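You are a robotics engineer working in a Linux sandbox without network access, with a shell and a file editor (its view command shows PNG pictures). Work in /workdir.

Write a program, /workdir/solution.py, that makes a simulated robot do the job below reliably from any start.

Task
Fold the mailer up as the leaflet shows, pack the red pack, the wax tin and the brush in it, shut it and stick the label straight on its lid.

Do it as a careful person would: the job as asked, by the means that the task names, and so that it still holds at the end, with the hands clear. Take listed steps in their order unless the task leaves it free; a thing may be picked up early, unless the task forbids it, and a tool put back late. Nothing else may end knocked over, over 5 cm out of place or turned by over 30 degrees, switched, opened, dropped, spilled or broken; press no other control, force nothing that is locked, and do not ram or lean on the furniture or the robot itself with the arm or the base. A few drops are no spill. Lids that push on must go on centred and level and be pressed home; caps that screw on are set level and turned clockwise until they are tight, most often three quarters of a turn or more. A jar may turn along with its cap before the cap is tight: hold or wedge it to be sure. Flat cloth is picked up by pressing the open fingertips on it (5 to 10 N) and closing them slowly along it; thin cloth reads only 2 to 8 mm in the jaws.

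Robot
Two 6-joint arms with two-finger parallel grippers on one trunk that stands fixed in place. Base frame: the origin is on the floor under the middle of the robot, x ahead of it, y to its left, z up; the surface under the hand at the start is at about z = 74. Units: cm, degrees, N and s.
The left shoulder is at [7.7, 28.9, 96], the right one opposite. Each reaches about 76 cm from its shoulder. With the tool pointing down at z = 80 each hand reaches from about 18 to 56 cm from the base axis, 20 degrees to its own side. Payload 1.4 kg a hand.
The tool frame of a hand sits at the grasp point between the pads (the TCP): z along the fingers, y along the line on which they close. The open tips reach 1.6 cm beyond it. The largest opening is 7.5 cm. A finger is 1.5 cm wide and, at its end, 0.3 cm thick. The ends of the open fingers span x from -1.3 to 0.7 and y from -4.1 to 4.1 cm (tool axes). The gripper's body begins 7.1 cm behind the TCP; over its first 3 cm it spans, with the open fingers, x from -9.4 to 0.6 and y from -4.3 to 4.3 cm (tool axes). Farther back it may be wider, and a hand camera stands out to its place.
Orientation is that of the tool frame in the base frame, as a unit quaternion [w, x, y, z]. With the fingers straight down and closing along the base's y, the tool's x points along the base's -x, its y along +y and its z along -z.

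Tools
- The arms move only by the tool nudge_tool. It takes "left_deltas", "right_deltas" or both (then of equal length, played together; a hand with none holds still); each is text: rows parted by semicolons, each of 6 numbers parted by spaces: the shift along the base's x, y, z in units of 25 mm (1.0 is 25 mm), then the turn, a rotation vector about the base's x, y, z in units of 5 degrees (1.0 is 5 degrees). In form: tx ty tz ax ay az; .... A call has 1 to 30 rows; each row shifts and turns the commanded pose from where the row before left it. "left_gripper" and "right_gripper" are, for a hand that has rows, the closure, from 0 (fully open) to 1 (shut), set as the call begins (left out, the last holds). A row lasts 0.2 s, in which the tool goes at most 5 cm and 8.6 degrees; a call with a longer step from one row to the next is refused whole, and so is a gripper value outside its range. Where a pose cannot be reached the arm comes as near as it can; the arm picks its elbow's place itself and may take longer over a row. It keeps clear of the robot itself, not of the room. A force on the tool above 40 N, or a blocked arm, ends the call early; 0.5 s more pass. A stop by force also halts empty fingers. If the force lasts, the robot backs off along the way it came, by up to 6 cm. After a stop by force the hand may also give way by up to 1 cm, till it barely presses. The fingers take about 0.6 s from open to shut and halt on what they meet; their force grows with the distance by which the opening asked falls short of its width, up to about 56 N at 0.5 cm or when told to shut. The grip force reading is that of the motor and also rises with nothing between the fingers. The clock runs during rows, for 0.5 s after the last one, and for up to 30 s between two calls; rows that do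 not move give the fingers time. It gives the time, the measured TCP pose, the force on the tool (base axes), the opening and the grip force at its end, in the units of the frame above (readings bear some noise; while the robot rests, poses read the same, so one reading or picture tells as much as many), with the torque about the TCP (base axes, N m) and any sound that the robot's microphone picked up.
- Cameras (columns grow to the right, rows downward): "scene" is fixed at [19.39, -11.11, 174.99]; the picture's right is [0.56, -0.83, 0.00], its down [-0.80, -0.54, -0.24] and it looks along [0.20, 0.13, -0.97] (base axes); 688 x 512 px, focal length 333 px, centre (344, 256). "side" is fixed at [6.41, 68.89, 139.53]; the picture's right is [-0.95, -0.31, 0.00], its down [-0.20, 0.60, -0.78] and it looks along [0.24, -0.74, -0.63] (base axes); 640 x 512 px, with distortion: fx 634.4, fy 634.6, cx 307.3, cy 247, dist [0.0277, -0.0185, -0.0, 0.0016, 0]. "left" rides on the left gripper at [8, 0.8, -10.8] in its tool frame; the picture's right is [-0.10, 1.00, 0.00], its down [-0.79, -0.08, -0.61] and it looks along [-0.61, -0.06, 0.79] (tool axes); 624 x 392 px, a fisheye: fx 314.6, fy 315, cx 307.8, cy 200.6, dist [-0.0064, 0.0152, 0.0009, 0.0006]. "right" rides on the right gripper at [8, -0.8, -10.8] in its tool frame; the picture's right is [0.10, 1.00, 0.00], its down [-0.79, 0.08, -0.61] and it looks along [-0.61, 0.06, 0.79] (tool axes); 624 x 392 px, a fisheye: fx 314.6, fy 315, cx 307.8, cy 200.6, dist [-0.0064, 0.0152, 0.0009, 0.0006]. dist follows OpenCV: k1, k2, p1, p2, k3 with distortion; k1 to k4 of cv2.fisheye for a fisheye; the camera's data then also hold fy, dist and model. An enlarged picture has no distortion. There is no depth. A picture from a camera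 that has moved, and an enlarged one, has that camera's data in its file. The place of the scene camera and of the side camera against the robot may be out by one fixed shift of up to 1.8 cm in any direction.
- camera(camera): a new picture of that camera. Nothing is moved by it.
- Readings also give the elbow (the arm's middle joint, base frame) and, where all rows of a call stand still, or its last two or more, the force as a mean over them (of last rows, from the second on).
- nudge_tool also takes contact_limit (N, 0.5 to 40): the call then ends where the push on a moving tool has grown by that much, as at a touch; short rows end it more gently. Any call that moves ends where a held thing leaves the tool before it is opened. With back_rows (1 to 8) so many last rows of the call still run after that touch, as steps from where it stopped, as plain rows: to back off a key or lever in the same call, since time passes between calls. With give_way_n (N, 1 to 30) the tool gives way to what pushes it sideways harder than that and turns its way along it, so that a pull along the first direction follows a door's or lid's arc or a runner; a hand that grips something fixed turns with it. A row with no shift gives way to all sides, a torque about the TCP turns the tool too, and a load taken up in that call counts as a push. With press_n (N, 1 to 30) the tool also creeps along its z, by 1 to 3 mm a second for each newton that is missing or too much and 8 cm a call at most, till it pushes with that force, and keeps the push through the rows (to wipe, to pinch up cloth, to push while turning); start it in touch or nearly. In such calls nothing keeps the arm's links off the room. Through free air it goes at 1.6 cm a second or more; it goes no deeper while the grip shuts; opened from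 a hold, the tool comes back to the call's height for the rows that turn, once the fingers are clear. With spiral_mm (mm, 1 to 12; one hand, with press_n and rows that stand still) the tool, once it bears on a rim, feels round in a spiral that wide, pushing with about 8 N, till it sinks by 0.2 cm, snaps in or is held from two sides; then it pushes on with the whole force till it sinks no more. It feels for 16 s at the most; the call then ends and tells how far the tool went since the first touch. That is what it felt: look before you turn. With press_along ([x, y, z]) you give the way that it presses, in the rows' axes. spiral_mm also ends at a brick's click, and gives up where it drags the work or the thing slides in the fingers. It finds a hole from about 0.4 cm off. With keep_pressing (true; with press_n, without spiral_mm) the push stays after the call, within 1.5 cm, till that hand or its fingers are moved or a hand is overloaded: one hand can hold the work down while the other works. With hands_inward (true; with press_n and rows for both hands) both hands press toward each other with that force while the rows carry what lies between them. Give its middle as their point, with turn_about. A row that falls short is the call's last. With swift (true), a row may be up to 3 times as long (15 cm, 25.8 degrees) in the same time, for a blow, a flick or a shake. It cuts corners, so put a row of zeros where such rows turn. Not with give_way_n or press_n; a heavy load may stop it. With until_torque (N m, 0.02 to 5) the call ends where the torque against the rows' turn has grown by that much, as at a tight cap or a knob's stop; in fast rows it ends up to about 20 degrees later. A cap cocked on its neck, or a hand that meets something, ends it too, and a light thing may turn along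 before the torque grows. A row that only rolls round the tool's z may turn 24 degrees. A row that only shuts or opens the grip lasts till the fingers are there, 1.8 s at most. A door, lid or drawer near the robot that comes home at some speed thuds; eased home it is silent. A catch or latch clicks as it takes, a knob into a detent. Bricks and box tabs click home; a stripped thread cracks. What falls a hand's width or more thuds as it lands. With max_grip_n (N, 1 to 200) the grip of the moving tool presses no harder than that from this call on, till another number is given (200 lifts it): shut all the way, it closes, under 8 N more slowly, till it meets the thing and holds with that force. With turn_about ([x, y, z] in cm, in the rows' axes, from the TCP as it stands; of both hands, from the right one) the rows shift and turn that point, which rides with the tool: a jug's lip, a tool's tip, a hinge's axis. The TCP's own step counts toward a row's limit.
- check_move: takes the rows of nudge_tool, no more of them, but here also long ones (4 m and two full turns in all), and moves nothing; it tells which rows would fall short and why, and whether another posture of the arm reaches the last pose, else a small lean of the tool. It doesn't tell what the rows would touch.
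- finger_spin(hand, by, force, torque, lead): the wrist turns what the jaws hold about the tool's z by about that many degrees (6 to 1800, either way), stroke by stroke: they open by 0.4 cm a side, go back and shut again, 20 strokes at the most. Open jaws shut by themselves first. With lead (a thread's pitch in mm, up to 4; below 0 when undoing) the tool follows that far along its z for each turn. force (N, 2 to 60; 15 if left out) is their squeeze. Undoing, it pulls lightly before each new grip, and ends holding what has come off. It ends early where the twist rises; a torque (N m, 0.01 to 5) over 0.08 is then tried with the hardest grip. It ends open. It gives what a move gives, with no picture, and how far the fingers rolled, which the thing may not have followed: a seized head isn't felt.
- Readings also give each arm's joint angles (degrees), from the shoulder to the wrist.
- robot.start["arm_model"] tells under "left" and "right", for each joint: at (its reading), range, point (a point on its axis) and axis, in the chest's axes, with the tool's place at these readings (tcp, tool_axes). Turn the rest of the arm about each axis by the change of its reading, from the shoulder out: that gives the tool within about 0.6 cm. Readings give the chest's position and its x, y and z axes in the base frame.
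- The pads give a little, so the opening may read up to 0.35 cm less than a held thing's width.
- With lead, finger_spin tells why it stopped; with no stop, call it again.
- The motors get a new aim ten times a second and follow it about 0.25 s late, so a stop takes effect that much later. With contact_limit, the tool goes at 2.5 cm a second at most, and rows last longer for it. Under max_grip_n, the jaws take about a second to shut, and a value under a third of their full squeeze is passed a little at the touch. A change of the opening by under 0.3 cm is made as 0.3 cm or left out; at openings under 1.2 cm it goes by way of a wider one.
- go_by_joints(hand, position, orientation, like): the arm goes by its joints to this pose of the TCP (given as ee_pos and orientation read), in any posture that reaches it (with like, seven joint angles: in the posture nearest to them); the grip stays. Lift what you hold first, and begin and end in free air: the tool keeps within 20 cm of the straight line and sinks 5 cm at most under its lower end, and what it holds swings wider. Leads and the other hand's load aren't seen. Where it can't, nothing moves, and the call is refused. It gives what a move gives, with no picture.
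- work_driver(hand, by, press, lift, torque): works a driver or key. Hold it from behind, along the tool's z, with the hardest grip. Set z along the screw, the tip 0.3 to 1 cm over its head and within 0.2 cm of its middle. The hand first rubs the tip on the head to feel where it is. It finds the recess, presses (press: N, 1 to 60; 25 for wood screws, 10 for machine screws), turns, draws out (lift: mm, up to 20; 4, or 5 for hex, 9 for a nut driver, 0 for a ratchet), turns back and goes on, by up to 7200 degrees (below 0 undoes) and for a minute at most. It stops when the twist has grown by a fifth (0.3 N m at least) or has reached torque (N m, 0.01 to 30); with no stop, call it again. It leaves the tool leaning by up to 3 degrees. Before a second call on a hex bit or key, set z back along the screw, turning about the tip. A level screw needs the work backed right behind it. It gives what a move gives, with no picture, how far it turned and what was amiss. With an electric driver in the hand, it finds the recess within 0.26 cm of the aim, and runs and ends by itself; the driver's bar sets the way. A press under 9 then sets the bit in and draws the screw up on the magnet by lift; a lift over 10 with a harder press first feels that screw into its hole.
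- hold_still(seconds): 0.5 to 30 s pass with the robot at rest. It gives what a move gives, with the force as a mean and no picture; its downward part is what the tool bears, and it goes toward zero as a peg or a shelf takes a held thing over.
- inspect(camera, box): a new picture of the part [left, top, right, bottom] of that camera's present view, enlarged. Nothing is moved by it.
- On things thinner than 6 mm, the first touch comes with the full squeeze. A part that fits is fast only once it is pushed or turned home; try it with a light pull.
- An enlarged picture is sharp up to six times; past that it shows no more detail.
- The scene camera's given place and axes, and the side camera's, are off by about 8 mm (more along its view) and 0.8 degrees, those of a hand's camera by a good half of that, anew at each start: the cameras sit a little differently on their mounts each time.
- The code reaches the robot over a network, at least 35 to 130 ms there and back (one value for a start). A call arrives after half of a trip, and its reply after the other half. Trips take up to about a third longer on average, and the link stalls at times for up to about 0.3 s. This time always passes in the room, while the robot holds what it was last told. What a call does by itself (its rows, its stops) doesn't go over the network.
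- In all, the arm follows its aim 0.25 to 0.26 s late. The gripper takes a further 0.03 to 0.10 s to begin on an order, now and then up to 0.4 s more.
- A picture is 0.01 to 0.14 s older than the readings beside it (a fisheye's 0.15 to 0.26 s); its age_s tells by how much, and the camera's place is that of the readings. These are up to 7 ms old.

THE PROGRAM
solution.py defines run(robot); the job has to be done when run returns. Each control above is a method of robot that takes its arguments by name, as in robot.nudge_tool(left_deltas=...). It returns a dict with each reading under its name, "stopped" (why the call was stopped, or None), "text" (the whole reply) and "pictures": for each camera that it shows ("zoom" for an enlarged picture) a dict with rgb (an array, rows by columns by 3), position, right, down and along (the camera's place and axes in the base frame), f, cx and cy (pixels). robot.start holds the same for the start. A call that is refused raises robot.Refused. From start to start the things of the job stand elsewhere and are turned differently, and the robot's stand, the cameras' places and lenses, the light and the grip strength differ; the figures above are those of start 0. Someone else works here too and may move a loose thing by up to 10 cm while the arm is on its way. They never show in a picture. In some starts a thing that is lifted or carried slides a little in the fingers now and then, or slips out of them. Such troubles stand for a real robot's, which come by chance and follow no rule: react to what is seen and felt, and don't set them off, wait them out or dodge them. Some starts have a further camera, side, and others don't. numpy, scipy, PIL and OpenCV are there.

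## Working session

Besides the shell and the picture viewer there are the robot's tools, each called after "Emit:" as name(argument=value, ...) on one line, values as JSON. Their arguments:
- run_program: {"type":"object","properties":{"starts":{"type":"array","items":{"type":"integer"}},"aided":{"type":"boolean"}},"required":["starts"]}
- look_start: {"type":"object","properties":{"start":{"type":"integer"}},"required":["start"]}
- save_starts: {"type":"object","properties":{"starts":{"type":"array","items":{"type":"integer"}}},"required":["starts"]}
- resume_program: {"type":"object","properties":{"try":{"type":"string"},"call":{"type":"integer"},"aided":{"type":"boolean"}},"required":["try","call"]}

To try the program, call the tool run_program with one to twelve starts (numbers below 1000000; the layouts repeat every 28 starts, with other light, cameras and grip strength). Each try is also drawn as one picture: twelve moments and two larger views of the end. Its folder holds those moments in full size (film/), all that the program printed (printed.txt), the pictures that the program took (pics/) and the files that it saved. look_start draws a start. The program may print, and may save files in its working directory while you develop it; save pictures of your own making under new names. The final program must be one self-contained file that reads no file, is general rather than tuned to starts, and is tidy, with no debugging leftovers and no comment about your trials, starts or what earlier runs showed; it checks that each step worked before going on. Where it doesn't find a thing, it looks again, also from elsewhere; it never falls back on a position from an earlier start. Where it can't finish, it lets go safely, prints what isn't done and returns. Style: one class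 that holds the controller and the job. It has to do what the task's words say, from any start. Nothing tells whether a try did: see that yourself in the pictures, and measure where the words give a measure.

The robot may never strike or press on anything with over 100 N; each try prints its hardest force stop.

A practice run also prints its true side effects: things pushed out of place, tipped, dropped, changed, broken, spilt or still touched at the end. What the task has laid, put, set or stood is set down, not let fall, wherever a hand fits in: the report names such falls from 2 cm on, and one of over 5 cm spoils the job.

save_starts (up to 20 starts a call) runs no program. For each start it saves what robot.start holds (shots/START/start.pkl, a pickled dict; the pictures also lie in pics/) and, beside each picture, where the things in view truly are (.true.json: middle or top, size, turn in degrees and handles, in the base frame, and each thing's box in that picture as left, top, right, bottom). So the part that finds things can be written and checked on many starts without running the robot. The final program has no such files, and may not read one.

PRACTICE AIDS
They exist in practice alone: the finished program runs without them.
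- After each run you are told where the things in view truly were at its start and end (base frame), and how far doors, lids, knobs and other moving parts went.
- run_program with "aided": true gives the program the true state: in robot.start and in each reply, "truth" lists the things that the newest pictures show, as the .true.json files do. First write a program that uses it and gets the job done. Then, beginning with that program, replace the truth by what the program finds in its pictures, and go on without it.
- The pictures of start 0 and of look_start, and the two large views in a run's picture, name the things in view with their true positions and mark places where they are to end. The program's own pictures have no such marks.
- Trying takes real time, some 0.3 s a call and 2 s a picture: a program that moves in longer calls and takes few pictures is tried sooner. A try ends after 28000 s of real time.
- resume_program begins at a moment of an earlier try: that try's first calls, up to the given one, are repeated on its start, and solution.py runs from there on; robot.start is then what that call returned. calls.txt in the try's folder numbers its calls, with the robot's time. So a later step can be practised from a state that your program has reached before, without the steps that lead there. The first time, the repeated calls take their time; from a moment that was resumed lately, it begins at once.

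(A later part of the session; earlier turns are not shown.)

View /workdir/tmp/a.png

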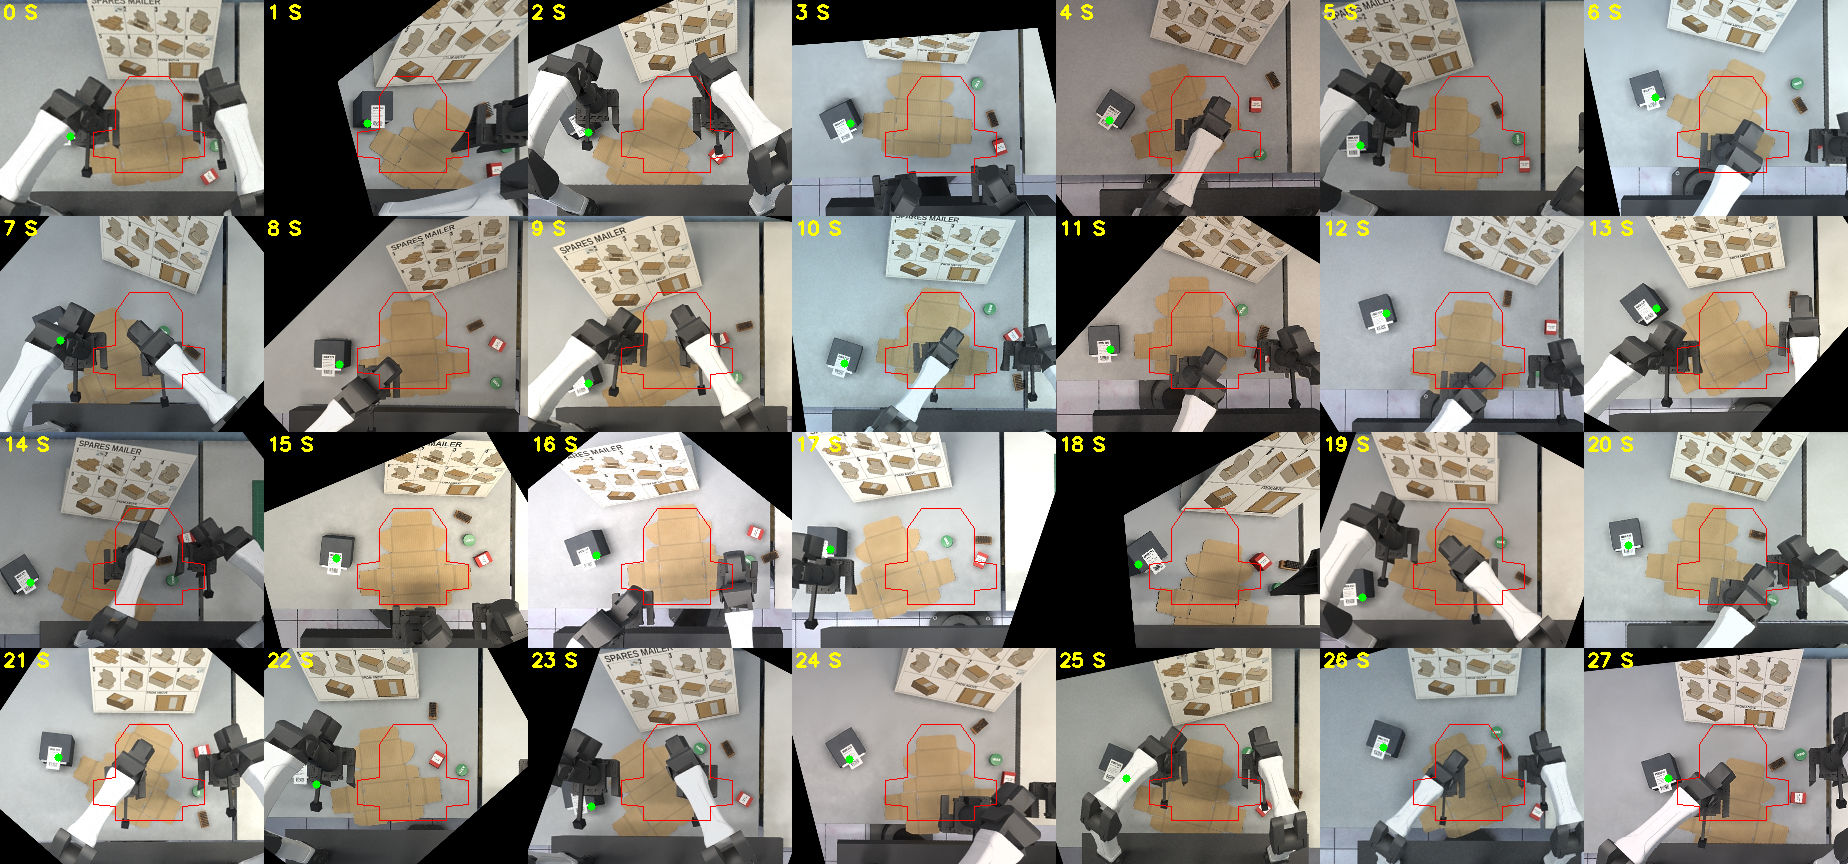

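```bash
cd /workdir/dev; tail -28 ../runs/007_start11/solution.py; for r in 062 064 066 067 068 072 073 075 078 079 081; do echo "#### $r"; sed -n '/^def go(robot)/,$p' ../runs/${r}_start11/solution.py; done
```

```text
    rng=np.random.default_rng(1); L=[]
    park={'left':([25,45,97],Rz(30)@DOWN),'right':([25,-45,97],Rz(-30)@DOWN)}
    b.go(**park)
    def rec(h,tag):
        L.append(dict(h=h,tag=tag,cmd=b.cmd[h],r={k:v for k,v in b.last.items() if k not in('pictures','text')}))
    for h,sg in zip(H,(1,-1)):
        b.go(**{h:([30,sg*20,95],DOWN)})
        n=0; q0=np.array(b.last[h+'_joint angles'])[Kin.J]
        while n<26:
            R=rv([rng.uniform(-15,50)*-sg,rng.uniform(-30,15),0])@Rz(rng.uniform(-100,50)*sg)@DOWN
            tgt=c+M@A(rng.uniform(-6,10),sg*rng.uniform(-6,14),0)
            P=tgt+A(0,0,rng.uniform(11,18))
            pts=P+np.array([[8,0,-11],[-10,5,-8],[-10,-5,-8],[0,6,-8],[0,-6,-8],[0,4,2],[0,-4,2],[-4,0,-24]])@R.T
            if pts[:,2].min()<83.5 or pts[:,0].min()<19 or ((pts-c)@M)[:,0].max()>26: continue
            p0,R0=b.cmd[h]; d=logR(R@R0.T); q=q0; ok=True
            for k in np.linspace(0,1,8):
                q,e,mm=K[h].ik(p0+(P-p0)*k,rv(d*k)@R0,q); ok&=e<.1 and mm>5
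            if not ok: continue
            q0=q; n+=1
            try: b.go(**{h:(P,R)})
            except RuntimeError as e: print(e); b.cmd[h]=b.pose(h); break
            rec(h,'moved')
            b.last=robot.hold_still(seconds=.5); rec(h,'h1')
            b.last=robot.hold_still(seconds=1); rec(h,'h2')
            L[-1]['pic']=b.cam(h)
        b.go(**{h:([30,sg*20,95],DOWN)})
        b.go(**{h:park[h]})
    pickle.dump((dict(robot.start),L),open('log.pkl','wb'))
#### 062
def go(robot):
    b=X(robot,('059',354)); L,R=b.left,b.right; b.see('','right'); cams=('right',); sd=-1
    b.roll_over(L); b.see('','left'); b.save('creased'); b.tuck_in(L); b.save('latched')
    b.up(L,8); b.let_go(R); b.park(L); b.park(R); b.see('free','side','left','right','scene'); b.save('free')
#### 064
def go(robot):
    b=s=X(robot,('062',366)); L,R=b.left,b.right; b.see('','left'); cams=('left',); sd=1; arm=L
    P=lambda v,z,roll,w=0,p=30:s.P((0,sd*v,z),O(arm,0,p,roll),(.3,sd*w/2,1.55))
    s.go(arm,[P(10,11.6,35),P(7,10.8,25),P(5,8.5,5)],speed=5); s.tr('pushed',*cams)
    s.go(arm,P(4.7,7.7,0,-5.6),grip=5.6,speed=3); s.tr('opened',*cams)
    for w,z in ((5.5,6.2),(5.3,5.2),(4.8,4),(3.9,3.1),(2.9,2.4),(2,2.1),(0,2)):
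        o=s.urge(arm,P(10,z,0,max(w,1)),grip=w,max_grip_n=25); s.tr(o+' w%.2f'%arm.width,*cams)
    for r in (12,-6,0):
        s.go(arm,P(10,2,r,1),speed=3,rest=4); s.tr('r%d w%.2f'%(r,arm.width),arm.name)
    s.jaws(arm,4,max_grip_n=200); s.tr('open',*cams); b.save('latched')
    b.up(L,8); b.let_go(R); b.see('free','side','left','right','scene'); b.save('free')
#### 066
def go(robot):
    b=s=X(robot,('064',369)); L,R=b.left,b.right; b.see('','left'); cams=('left',); sd=1; arm=L
    P=lambda v,z,roll,w=0,p=30:s.P((0,sd*v,z),O(arm,0,p,roll),(.3,sd*w/2,1.55))
    for v,z in ((4.4,6.6),(4.4,5.3),(4.9,4.2),(5.6,3.3)):
        o=s.urge(arm,P(v,z,18)); s.tr(o,*cams)
    s.go(arm,[P(4.9,4.5,18),P(5,8,18),P(9,10.5,25),P(17,10.5,30)],speed=6); s.see('rest',*cams); b.save('creased')
    w=5
    s.go(arm,P(21,7,35,w),grip=w); s.go(arm,P(17,4,35,w),within=.25)
    s.go(arm,[P(13.5,4.2,35,w),P(11.2,5,30,w),P(9.9,4.6,20,w)],speed=5); s.see('over',*cams)
    for w,z in ((4.7,4.2),(3.9,3.2),(2.9,2.5),(2,2.1),(0,2)):
        o=s.urge(arm,P(10,z,0,max(w,1)),grip=w,max_grip_n=25); s.tr(o+' w%.2f'%arm.width,*cams)
    for r in (12,-6,0):
        s.go(arm,P(10,2,r,1),speed=3,rest=4); s.tr('r%d w%.2f'%(r,arm.width),arm.name)
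    s.jaws(arm,4,max_grip_n=200); s.tr('open',*cams); b.save('latched')
    b.up(L,8); b.let_go(R); b.see('free','side','left','right','scene'); b.save('free')
#### 067
def go(robot):
    b=s=X(robot,('066',382)); L,R=b.left,b.right; b.see('','left'); cams=('left',); sd=1; arm=L
    P=lambda v,z,roll,w=0,p=16:s.P((-2.3,sd*v,z),O(arm,0,p,roll),(.3,sd*w/2,1.55))
    w=5
    s.go(arm,P(21,7,35,w),grip=w); s.go(arm,P(17,4,35,w),within=.25)
    s.go(arm,[P(13.5,4.2,35,w),P(11.2,5,30,w),P(9.9,4.6,20,w)],speed=5); s.see('over',*cams)
    for w,z in ((4.7,4.2),(3.9,3.3),(2.9,2.8),(2,2.6),(0,2.6)):
        o=s.urge(arm,P(10,z,0,max(w,1)),grip=w,max_grip_n=14); s.tr(o+' w%.2f'%arm.width,*cams)
    b.save('clamped')
    for z in (2,1.4,.8):
        o=s.urge(arm,P(10,z,0,1),26); s.tr(o+' w%.2f'%arm.width,*cams)
    s.go(arm,s.where(arm)); s.jaws(arm,4,max_grip_n=200); s.tr('open',*cams); b.save('latched')
    b.up(L,8); b.let_go(R); b.see('free','side','left','right','scene'); b.save('free')
#### 068
def go(robot):
    b=s=X(robot,('067',398)); L,R=b.left,b.right; b.see('','left'); cams=('left',); sd=1; arm=L
    P=lambda v,z,roll,w=0,p=16:s.P((-2.3,sd*v,z),O(arm,0,p,roll),(.3,sd*w/2,1.55))
    for r in (8,0):
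        s.go(arm,P(10,2.7,r,1),speed=3,rest=4,grip=0,max_grip_n=25); s.tr('r%d w%.2f'%(r,arm.width),arm.name)
    s.jaws(arm,0,max_grip_n=12); b.save('clamped')
    for z in (2.2,1.7,1.2):
        o=s.urge(arm,P(10,z,0,1),24); s.tr(o+' w%.2f'%arm.width,*cams)
    s.go(arm,s.where(arm)); s.jaws(arm,4,max_grip_n=200); s.tr('open',*cams); b.save('latched')
    b.up(L,8); b.let_go(R); b.see('free','side','left','right','scene'); b.save('free')
    for arm in (L,R):
        Q=lambda v,z,p=8:b.P((-.7,arm.side*v,z),O(arm,90,p))
        b.go(arm,Q(9.3,9),grip=3,within=.2); b.go(arm,Q(9.3,7.3),within=.2)
        for F in (10,25):
            b.go(arm,Q(9.3,6.7),push=(0,0,-F),speed=3); b.tr('F%d'%F,arm.name); b.show('',[arm.name])
        b.up(arm,4); b.go(arm,Q(18,12)); b.tr('free',arm.name,'side')
#### 072
def go(robot):
    b=s=X(robot,('069',480)); L,R=b.left,b.right; b.see('','side','scene'); b.things.pop('red pack',0)
    for name,v,w in (('wax tin',-.6,5),('brush',-5.6,3.4)):
        t=b.things.pop(name); h=(t['yaw']+180)%180-90 if name!='wax tin' else 14
        c=vec(*t['centre'][:2],74); Rr=Rz(h)@Ry(-32)@DOWN
        G=lambda z:pose(c+UP*z-Rr@vec(-.25,0,1.3),Rr)
        b.travel(R,G(4),7.5,within=.2); b.go(R,G(.95),speed=5,within=.2); b.jaws(R,0,max_grip_n=10,rest=8); print(name,R.width)
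        Q=lambda z:b.P((.3,v,z),O(R,0,32),(-.25,0,1.3))
        b.go(R,G(5)); b.travel(R,Q(9),extra=2,within=.2); b.go(R,Q(2),speed=6,within=.2); b.go(R,Q(1.15),speed=3)
        b.jaws(R,R.width+1,max_grip_n=200); b.tr('set','right'); b.go(R,Q(9)); b.see('','right','scene'); print(b.things.pop(name,None))
        b.save(name)
    def hold_top(arm):
        P=lambda z:b.P((5.65,arm.side*4.5,z),O(arm,90,35))
        b.travel(arm,P(25),4,max_grip_n=200,within=.25); b.go(arm,P(19.8)); b.jaws(arm,0,max_grip_n=30)
    def wing(arm):
        sd=arm.side; R=O(arm,90,55); w=4.6; tip=(-.5,np.sign(R[0,1])*w/2*-1,1.55); P=lambda u,v,z=12.3:s.P((u,sd*v,z),R,tip)
        s.travel(arm,P(8.5,11.5),w,max_grip_n=200,within=.3)
        s.go(arm,[P(5,11.5),P(3,10.7),P(2.5,8.7),P(2.9,7),P(3.3,6.1)],speed=5); s.tr('swept',arm.name,'side','scene')
        s.jaws(arm,0,max_grip_n=20); s.tr('pinched %.2f'%arm.width,arm.name,'side','scene')
        s.jaws(arm,w,max_grip_n=200); s.go(arm,[P(2.9,8.5),P(2.9,12)],speed=8); s.tr('rest',arm.name,'side','scene')
    b.travel(R,b.P((0,-22,18),O(R,70,45))); b.see('','side','scene','right'); b.save('packed')
    hold_top(L); b.save('held'); wing(R); b.let_go(L,h=6); b.travel(L,b.P((2,22,20),O(L,80,45))); b.see('','side','scene'); b.save('wing')
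    hold_top(R); wing(L); b.save('wings')
#### 073
def go(robot):
    b=s=X(robot,('072',524)); L,R=b.left,b.right; b.see('','side','scene'); b.things.pop('red pack',0); b.things.pop('brush',0)
    for name,v,w in (('wax tin',-.3,5),):
        t=b.things.pop(name); h=(t['yaw']+180)%180-90 if name!='wax tin' else 14
        c=vec(*t['centre'][:2],74); Rr=Rz(h)@Ry(-32)@DOWN
        G=lambda z:pose(c+UP*z-Rr@vec(-.25,0,1.3),Rr)
        b.travel(R,G(4),7.5,within=.2); b.go(R,G(.95),speed=5); b.jaws(R,0,max_grip_n=25,rest=8); print(name,R.width)
        Q=lambda z:b.P((.3,v,z),O(R,0,32),(-.25,0,1.3))
        b.go(R,G(5)); b.travel(R,Q(9),extra=2,within=.2); b.go(R,Q(2),speed=6); b.go(R,Q(1.15),speed=3)
        b.jaws(R,R.width+1,max_grip_n=200); b.tr('set','right'); b.go(R,Q(9)); b.see('','right','scene'); print(b.things.pop(name,None))
        b.save(name)
    b.travel(R,b.P((0,-22,18),O(R,70,45))); b.see('','side','scene','right'); b.save('packed')
    hold_top(b,L); b.see('','right'); b.save('held'); wing(b,R); b.let_go(L,h=6); b.travel(L,b.P((2,22,20),O(L,80,45))); b.see('','side','scene','left'); b.save('wing')
    hold_top(b,R); b.see('','left'); wing(b,L); b.save('wings')
#### 075
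def go(robot):
    b=s=X(robot,('073',547)); L,R=b.left,b.right; b.see('','side','scene','right')
    hold_top(b,R); wing(b,L); b.let_go(R,h=6); b.travel(R,b.P((2,-22,20),O(R,80,45))); b.see('','side','scene','right'); b.save('wing')
    def both():
        b.let_go(L,h=6); b.save('stack'); tuck(b,L); b.save('tuck')
    hold_top(b,L); wing(b,R,66,both); b.travel(R,b.P((2,-24,20),O(R,80,45))); b.see('','side','scene','right'); b.save('creased')
    shut(b,L); b.save('shut')
#### 078
def go(robot):
    b=s=X(robot,('075',599)); L,R=b.left,b.right; b.see('','side','scene','right')
    tuck(b,L); b.save('tuck'); b.back_off(R,5.4,7); b.travel(R,b.P((2,-24,20),O(R,80,45))); b.see('','side','scene','right'); b.save('creased'); need(b,'tuck flap',55)
    shut(b,L); b.save('shut')
#### 079
def go(robot):
    b=s=X(robot,('078',613)); L,R=b.left,b.right; b.see('','side','scene','right')
    shut(b,L,R); b.save('shut')
#### 081
def go(robot):
    b=s=X(robot,('079',659)); L,R=b.left,b.right; b.see('','side','scene','right'); arm=L; d=3.3; th=116
    cams=('left','side','scene'); Rr=O(arm,90,32); w=4; tip=(.3,-np.sign(Rr[0,1])*w/2,1.55)
    B=lambda u,z:s.P((u,-1,z),O(R,90,35),(.3,4.05,1.55))
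    s.travel(R,B(8.5,4),7.5,within=.3); s.go(R,B(6.5,4),speed=4); s.see('stop',*cams); s.save('stop')
    P=lambda t,e=th:s.P(carry(panel_frame('tuck flap',{'back wall':90,'lid':t,'tuck flap':e}),(22.6+d,arm.side*.5,0)),Ry(-max(0,t-33)*.6)@Rr,tip)
    for t in (42,49,55,61,66,71):
        n=panel_frame('tuck flap',{'back wall':90,'lid':t,'tuck flap':th})[:3,:3]@vec(1.5,0,6.5)
        s.go(arm,P(t),push=n,speed=3); s.tr('t%d'%t,*cams)
    s.save('in'); need(s,'tuck flap',95)
    G=s.where(arm); s.go(arm,pose((-.5,0,-1))@G,push=-UP*4,speed=3); s.tr('down',*cams)
    Z=lambda u,z:s.P((u,.5,z),Rr,(.3,np.sign(Rr[0,1])*5.5/2,1.55)); print(carry(inverse(s.box)@s.where(arm),(.3,np.sign(Rr[0,1])*2,1.55)))
    s.go(arm,Z(-.5,7.2),grip=5.5,push=-UP*5,speed=3); s.tr('down',*cams)
    s.up(arm,5); s.see('free',*cams); s.travel(R,s.P((5,-22,15),O(R,70,35)))
    need(s,'tuck flap',88)
    Q=lambda z:s.P((-3.5,0,z),O(arm,30,20))
    s.travel(arm,Q(13),0); s.go(arm,Q(6.8),speed=4)
    for F in (4,10,16): s.go(arm,Q(6.6),push=-UP*F); s.tr('F%d'%F,*cams)
    s.up(arm,8); s.see('free',*cams); s.robot.hold_still(seconds=20); s.see('later',*cams); s.save('shut')
```

```bash
cd /workdir/dev; for r in 023 037 038 039 040 052 053 054 057 059; do echo "#### $r"; sed -n '/^def go(robot)/,$p' ../runs/${r}_start11/solution.py; grep -v -e '^ *[lr] ' -e TIGHT ../runs/${r}_start11/printed.txt | cut -c1-90 | sed 's/ ([0-9. -]*y[0-9-]* t0)//' | head -22 | tr '\n' '|'; echo; done
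```

```text
#### 023
def go(robot):
    b=X(robot); b.box=b.true_box; L,R=b.left,b.right; k=.53
    for a,o in((L,R),(R,L)):
        s=a.side; b.park(o); b.up(a,1+5*(s<0)); n=a.name+' back ear'
        b.pinch(a,(8,s*9.5,0),(0,s,0),5.15,O(a,0,10)); a0=b.ang(n,a.name); b.box=b.true_box
        b.go(a,b.P((8,s*15,7),O(a,0,25,25)))
        b.hold(o,(3,-s*7),O(o,20,20,15))
        a1=min(170,84/k); b.sweep(a,(8.5,s*9.5,0),(0,s,0),5.15,O(a,0,25,30),O(a,0,25,5),a0,a1); a1=b.things['mailer '+n]['now']
        k=b.ang(n,a.name)/a1; print(n,a0,a1,k*a1,k); b.box=b.true_box
    b.save('ears')
    b.go(R,b.P((-8,-6,12),O(R,90,5)))
    b.up(L,8); b.park(L)
    b.pinch(R,(-5.65,-5,0),(-1,0,0),6.25,O(R,90,8)); a0=b.ang('front wall'); b.box=b.true_box
    b.go(R,b.P((-10,-6,8),O(R,90,25)))
    b.hold(L,(4,5),O(L,70,35,0))
    b.sweep(R,(-5.65,-6,0),(-1,0,0),6.25,O(R,90,30,-8),O(R,90,30,0),a0,min(170,88/k),w=4); b.see('front %s'%a0); b.save('front')
pinch |w5.52 f2 w5.52 f2 |w5.24 f12 w5.11 f5 12 TRUE [40.7, 4.6, 74.2] -90.0 0 LBE=36|swept 21 TRUE [40.8, 4.6, 74.1] -90.0 0 LBE=152|left back ear 13.1 151.7 80.4 0.5299934080421886|pinch |w5.68 f10 w5.68 f9 |w5.08 f6 w5.03 f3 35 TRUE [40.7, 4.4, 74.2] -90.0 0 LBE=80 RBE=|swept 47 TRUE [41.1, 4.8, 74.1] -88.0 0 LBE=80 RBE=153|right back ear 3.9 153.0 80.8 0.5281045751633987|SAVE ears call 49|TROUBLE Trouble('stopped in row 4 (right hand): the force on the tool passed its limit at |
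#### 037
def go(robot):
    b=X(robot,('036',95)); L,R=b.left,b.right; b.see('','right')
    for i in range(5):
        a=b.things['mailer front wall']['now']
        if a>84: break
        b.lever(R,(-5.65,-6.5,0),(-1,0,0),6.25,O(R,90,25),a); b.see('rest','right')
 96 TRUE [41.0, 4.9, 74.2] -91.0 0 FW=27 RBE=81|lever 41 w 6.5 5.0 4.5 4.5 2.9 1.5 109 TRUE [41.0, 4.9, 74.1] -91.0 0 FW=118 LBE=80 RBE=81|rest 113 TRUE [41.8, 5.1, 74.2] -94.0 0 FW=65 RBE=80|lever 38 w 6.2 4.9 3.6 2.7 1.6 0.3 126 TRUE [42.7, 5.2, 74.1] -95.0 0 FW=134 LBE=80 RBE=80|rest 130 TRUE [45.0, 5.1, 74.2] -96.0 0 FW=75 RBE=80|lever 29 w 6.2 4.9 4.8 4.2 3.3 2.5 142 TRUE [44.9, 5.1, 74.1] -96.0 0 FW=136 LBE=80 LFE=-2|rest 146 TRUE [47.0, 5.4, 74.2] -94.0 0 FW=78 LFE=-1 RBE=80 RFE=-1|lever 23 w 6.2 5.5 5.3 4.8 3.6 2.6 158 TRUE [47.0, 5.4, 74.1] -94.0 0 FW=136 LBE=80 LFE=-2|rest 162 TRUE [48.1, 5.8, 74.2] -94.0 0 FW=79 LBE=80 LFE=-1 RBE=80 RFE=-1|lever 20 w 6.2 5.2 5.2 4.8 3.5 2.7 172 TRUE [48.1, 5.8, 74.1] -94.0 0 FW=135 LBE=80 LFE=-2|rest 176 TRUE [50.7, 6.0, 74.2] -93.0 0 FW=80 LFE=-1 RBE=80 RFE=-1|
#### 038
def go(robot):
    b=X(robot,('037',113)); L,R=b.left,b.right; b.see('','right')
    b.slide(R,35,6,0); b.see('slid','right')
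    b.grip_fold(R,(-5.65,-5,.15),(-1,0,0),O(R,90,35)); b.see('rest','right'); need(b,'front wall',70)
    b.hold(L,(0,3),O(L,70,35,0),10)
    b.air_ear(R); b.see('ear','right'); b.save('rear')
    b.up(L,9); b.go(L,b.P((-8,10,12),O(L,90,40))); b.hold(R,(0,-3),O(R,70,35,0),10)
    b.air_ear(L); b.see('ear','left','side'); b.save('lear')
 114 TRUE [41.8, 5.1, 74.2] -94.0 0 FW=65 RBE=80|TROUBLE Trouble('the right arm cannot reach [44.  5. 85.] [41. 79.  8. 86. 88. 16.]') [('g|
#### 039
def go(robot):
    b=X(robot,('037',113)); L,R=b.left,b.right; b.see('','right')
    b.slide(R,35,6,0); b.see('slid','right')
    b.grip_fold(R,(-5.65,-5,.15),(-1,0,0),O(R,90,35)); b.see('rest','right'); need(b,'front wall',70)
    b.hold(L,(0,3),O(L,70,35,0),10)
    b.air_ear(R); b.see('ear','right'); b.save('rear')
    b.up(L,9); b.go(L,b.P((-8,10,12),O(L,90,40))); b.hold(R,(0,-3),O(R,70,35,0),10)
    b.air_ear(L); b.see('ear','left','side'); b.save('lear')
 114 TRUE [41.8, 5.1, 74.2] -94.0 0 FW=65 RBE=80|slid 120 TRUE [37.6, 5.9, 74.2] -92.0 0 FW=64 LBE=80 RBE=80|grip_fold 52 w0.28 127 TRUE [38.7, 6.0, 74.2] -91.0 0 FW=137 LBE=80 LFE=-3 RBE=80 RFE=-3|rest 131 TRUE [37.5, 6.0, 74.2] -92.0 0 FW=81 LFE=-1 RBE=80 RFE=-1|ear swept 137 TRUE [38.1, 6.1, 74.2] -89.0 0 FW=102 LBE=80 LFE=-1 RFE=12|ear pinched 0.00 139 TRUE [38.1, 6.1, 74.1] -89.0 0 FW=94 LBE=80 LFE=-1 RFE=4|ear 142 TRUE [38.6, 6.1, 74.1] -86.0 0 FW=81 LBE=80 LFE=-1 RFE=1|SAVE rear call 142|ear swept 150 TRUE [39.2, 6.1, 74.1] -89.0 0 FW=101 LFE=11 RBE=80 RFE=1|ear pinched 0.00 152 TRUE [39.2, 6.1, 74.1] -89.0 0 FW=92 LFE=3 RBE=80 RFE=1|ear 156 TRUE [39.6, 6.0, 74.1] -93.0 0 FW=81 LFE=1 RBE=80 RFE=1|SAVE lear call 156|
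#### 040
def go(robot):
    b=X(robot,('039',131)); L,R=b.left,b.right; b.see('','right')
    b.go(R,b.P((-9,-11,11),O(R,90,40))); b.hold_front(L)
    b.air_ear(R); b.see('ear','right'); b.save('rear'); need(b,'right front ear',60)
    b.let_go(L); b.go(L,b.P((-9,11,12),O(L,90,40))); b.hold_front(R,3.5)
    b.air_ear(L); b.see('ear','left','side'); b.save('lear'); need(b,'left front ear',60)
    b.let_go(R); b.park(L); b.go(R,b.P((-2,-20,12),O(R,0,20))); b.see('','right','side')
    for i in range(3):
        ok=b.pinch(R,(0,-16.8,0),(0,-1,0),6.0,O(R,0,20),by=45); b.see('inner','right')
        if ok: break
    b.save('pinched'); b.park(R); b.go(L,b.P((4,10,12),O(L,0,12))); b.raise_back(L)
 132 TRUE [37.5, 6.0, 74.2] -92.0 0 FW=81 LFE=-1 RBE=80 RFE=-1|ear swept 142 TRUE [37.8, 6.4, 74.2] -90.0 0 FW=77 LBE=80 LFE=-1 RBE=80 RFE=118|ear pinched 1.04 144 TRUE [37.9, 6.6, 74.2] -90.0 0 FW=79 LBE=80 LFE=-1 RBE=80 RFE=172|ear 147 TRUE [37.9, 6.6, 74.2] -90.0 0 FW=78 LBE=80 LFE=-1 RFE=94|SAVE rear call 147|ear swept 159 TRUE [38.8, 6.0, 74.2] -93.0 0 FW=77 LBE=80 LFE=125 RBE=80 RFE=94|ear pinched 0.84 161 TRUE [38.7, 6.0, 74.2] -93.0 0 FW=80 LBE=80 LFE=172 RBE=80 RFE=94|ear 165 TRUE [38.7, 6.0, 74.2] -93.0 0 FW=78 LFE=94 RBE=80 RFE=94|SAVE lear call 165| 173 TRUE [38.7, 6.0, 74.2] -93.0 0 FW=78 LFE=94 RBE=80 RFE=94|pinch zo -0.14 zi 0.07 w6.10 w5.59 181 TRUE [38.6, 5.5, 74.2] -92.0 0 FW=78 LFE=94 RBE=80 |inner 186 TRUE [38.9, 5.9, 74.2] -92.0 0 FW=78 LFE=94 RBE=80 RFE=94 RIW=18|SAVE pinched call 186|raised 0.27 195 TRUE [36.6, 6.3, 74.1] -92.0 0 BW=8 FW=78 LBE=91 LFE=94 RBE=80|raised 0.27 198 TRUE [35.2, 6.4, 74.2] -92.0 0 BW=12 FW=78 LBE=91 LFE=94 RBE=80|raised 0.28 201 TRUE [34.2, 5.9, 74.1] -90.0 0 BW=5 FW=69 LBE=91 LFE=100 RBE=80 RIW=18|
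#### 052
def go(robot):
    b=X(robot,('045',268)); L,R=b.left,b.right; b.see('','right'); cams=('right','left'); sd=-1
    def fe(): print(' FE BE',*[carry(inverse(b.true_box),b.things['mailer right %s ear'%n]['centre']) for n in('front','back')])
    P=lambda v,z,roll=0,w=0,p=28:b.P((0,sd*v,z),O(R,0,p,roll),(.3,sd*w/2,1.55))
    for w,z in ((4,3.6),(3,3.3),(2,3.2),(0,3.2)):
        b.go(R,P(10,z,0,max(w,1)),speed=5,grip=w,max_grip_n=25,rest=4)
    b.tr('w%.2f'%R.width,*cams); fe()
    b.back_off(L); b.up(L,5); b.see('let go',*cams); fe()
    b.hold_front(L,5,-12); b.see('held',*cams)
    b.go(L,b.box@about(vec(-5.65,0,.15),(0,2,0))@inverse(b.box)@b.P((-5.65,5,3.2),O(L,90,35)),push=-UP*3,speed=3); b.see('upright w%.2f'%R.width,*cams); fe(); b.save('')
    for z,F in((2.7,10),(2.2,18),(1.9,24)):
        b.go(R,P(9.5,z),push=-UP*F,speed=3); b.tr('z%.1f w%.2f'%(z,R.width),*cams); b.show('',['right'])
    b.jaws(R,0,max_grip_n=200); b.tr('full %.2f'%R.width,*cams)
    b.go(R,b.where(R)); b.jaws(R,4); b.tr('open','right','left')
 269 (36.8 5.8 0.2 y-3 t1) LBE=80 LFE=95 RBE=105 RFE=97 RIW=59 ROW=91 RWT=60|w1.67 275 (36.8 5.9 0.2 y-3 t1) RFE=89 RIW=114 ROW=90 RWT=48| FE BE [-3.91 -9.52  3.6 ] [ 3.47 -8.93  3.5 ]|let go 281 BW=81 FW=80 RBE=90 RIW=123 RWT=54| FE BE [-3.71 -9.51  3.6 ] [ 3.6  -9.52  3.5 ]|held 288 (36.6 6.2 0.5 y-2 t2) RIW=121 RWT=58|upright w0.85 291 (37.5 5.4 0.5 y-5 t4)| FE BE [-3.38 -9.53  4.1 ] [ 3.94 -9.49  3.6 ]|SAVE  call 291|z2.7 w0.84 294 (37.6 5.4 0.6 y-5 t4) FW=82 RWT=60|z2.2 w0.85 297 (37.7 5.4 0.4 y-5 t2) FW=85 RIW=119|z1.9 w0.85 300 (37.7 5.5 0.3 y-5 t1) FW=88|full 0.83 303 (37.7 5.5 0.3 y-5 t1)|open 307 (37.1 5.8 0.3 y-3 t1) FW=90 RIW=104 RWT=47|
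#### 053
def go(robot):
    b=X(robot,('039',131)); L,R=b.left,b.right; b.see('','side','right')
    def a(t): print(t,b.ang('front wall'),b.reply['time_s'])
    a('0'); robot.hold_still(seconds=30); a('30'); robot.hold_still(seconds=30); a('60')
    H=vec(-5.65,0,.15); Rr=O(R,90,35)
    P=lambda t,z=4,x=0:b.box@about(H,(0,t,0))@inverse(b.box)@b.P(H+vec(-x,-3,z),Rr)
    for n,F in((1,0),(4,0),(1,12)):
        b.go(R,[P(0,8.5,1),P(0,4,1)],grip=6,max_grip_n=200,within=.25); b.go(R,P(0),grip=0,max_grip_n=200,rest=5)
        path=[P(t) for t in np.linspace(0,50,6)]
        b.go(R,path,speed=5,push=-UP*3); b.go(R,path[-1],push=-UP*(3+F))
        for _ in range(n): b.robot.hold_still(seconds=30)
        b.tr('held','right','side')
        b.go(R,path[::-1],speed=8); b.jaws(R,5,max_grip_n=200); b.go(R,P(0,8.5)); a('rest'); b.robot.hold_still(seconds=30); a('30'); b.see('')
 133 FW=81 RBE=80|0 80.8 235.9|30 80.8 235.9|60 80.8 235.9|held 144 FW=137 LBE=80 LFE=-4 RFE=-4|rest 81.8 344.7|30 81.8 344.7| 151 FW=82 LFE=-1 RFE=-1|held 163 FW=137 LFE=-4 RFE=-4|rest 81.8 515.8|30 81.8 515.8| 170 FW=82 LFE=-1 RFE=-1|held 179 FW=139 LFE=-6 RFE=-6|rest 82.9 596.0|30 82.9 596.0| 186 FW=83 LFE=-1 RFE=-1|
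#### 054
def go(robot):
    b=X(robot,('044',245)); L,R=b.left,b.right; b.see('','right'); cams=('right','left'); sd=-1
    G=b.P((3.2,-9.2,2.9),O(R,0,33))
    b.go(R,G@pose((0,0,-7)),grip=3.5,within=.25); b.go(R,G,speed=6); b.jaws(R,0); b.go(R,G,push=-UP*6)
    b.back_off(L); b.see('over',*cams)
    b.both_ears(L); b.back_off(R); b.up(R,4); b.see('held',*cams); b.fe('left'); b.save('held')
    b.go(R,b.P((0,-22,13),O(R,0,20,30)))
    b.roll_over(R); b.see('','right'); b.save('creased'); b.tuck_in(R)
 246 BW=86 FW=78 LBE=80 LFE=94|over 255 LBE=82 RBE=90 RFE=94|both 0.27 265 LBE=91 LFE=92| FE BE [-4.   9.5  3.7] [3.31 9.49 3.3 ]|drag 268 LBE=96 LFE=96 RBE=87 RLW=-2| FE BE [-3.89  9.24  3.7 ] [3.35 9.3  3.3 ]|drag 271 LBE=94 LFE=94| FE BE [-4.    9.33  3.7 ] [3.24 9.39 3.3 ]|held 278| FE BE [-3.83  9.3   3.7 ] [3.4  9.33 3.3 ]|SAVE held call 278|scooped 284 RIW=35 ROW=45 RWT=9|pushed 287 RBE=91 RIW=47 ROW=90 RWT=31|rest 290 BW=87 RIW=22| 291|SAVE creased call 291|over 298 RIW=64 RWT=33| 299|down 302 RIW=82 RWT=37|w3.93 305 RIW=99|w2.93 308 RFE=91 RIW=114 RWT=35|w2.27 311 RFE=90 RIW=118 RWT=39|
#### 057
def go(robot):
    b=X(robot,('056',276)); L,R=b.left,b.right; b.see('','right'); cams=('right','left'); sd=-1
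    b.back_off(R); b.up(R,4); b.see('held',*cams); b.fe('left'); b.save('held')
    b.go(R,b.P((0,-22,13),O(R,0,20,30)))
    b.roll_over(R); b.see('','right'); b.save('creased'); b.tuck_in(R)
    b.jaws(R,0,rest=8); b.tr('full %.2f'%R.width,*cams); print(b.reply['text'][:150])
    b.jaws(R,4); b.tr('open','right','left')
 277 BW=86 LBE=91 LFE=91 RBE=90 RFE=94|held 283 FW=88| FE BE [-3.3   9.44  3.3 ] [3.31 9.49 3.3 ]|SAVE held call 283|scooped 289 RIW=36 ROW=46 RWT=10|pushed 292 RBE=92 RIW=47 ROW=90 RWT=33|rest 295 RIW=22 RWT=14| 296|SAVE creased call 296|over 301 RIW=47 RWT=48| 302|down 305 RWT=72|w3.93 308 RWT=86|w2.91 311 RIW=51 RWT=98|w2.17 314 RIW=63|w1.93 317 RFE=92 RIW=72 RWT=91|open 320 RBE=89 RFE=89 RIW=64 ROW=89|full 1.85 323 RIW=74 RWT=89|time_s: 531.2|left_ee_pos: [37.17, 15.55, 75.85]|left_orientation: [0.321, 0.01, 0.947, -0.003]|left_force: [-1.3, -0.6, 13.0]|
#### 059
def go(robot):
    b=X(robot,('058',338)); L,R=b.left,b.right; b.see('','right'); cams=('right',); sd=-1
    b.back_off(L); b.up(L,5); b.see('free','left','side','right')
    G=lambda:b.P((0,-9.5,2.6),O(R,0,30))
    b.go(R,G(),within=.2); b.jaws(R,0); b.box=pose((37,-4,TABLE)); b.go(R,G(),speed=5,push=-UP*2); b.go(R,G(),push=-UP*8)
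    b.go(L,b.P((-2,20,12),O(L,0,20))); b.see('','left','side')
    for i in range(3):
        ok=b.pinch(L,(0,16.8,0),(0,1,0),6.0,O(L,0,20),by=45); b.see('inner','left')
        if ok: break
    b.roll_over(L); b.see('','left'); b.save('creased'); b.tuck_in(L); b.save('latched')
    b.up(L,8); b.let_go(R); b.park(L); b.park(R); b.see('free','side','left','right','scene'); b.save('free')
 339 FW=88 LBE=91 LFE=91 RBE=90 RFE=90 RIW=103 ROW=90 RWT=76|free 346 FW=83| 354 BW=83|pinch zo -0.11 zi 0.15 w5.87 w4.31 363 (36.7 -3.9 0.3 y0 t1) LBE=93 LIW=3 LOW=-4|inner 368 LOW=-0|TROUBLE Trouble('stopped in row 4 (left hand): the force on the tool passed its limit at 4|
```

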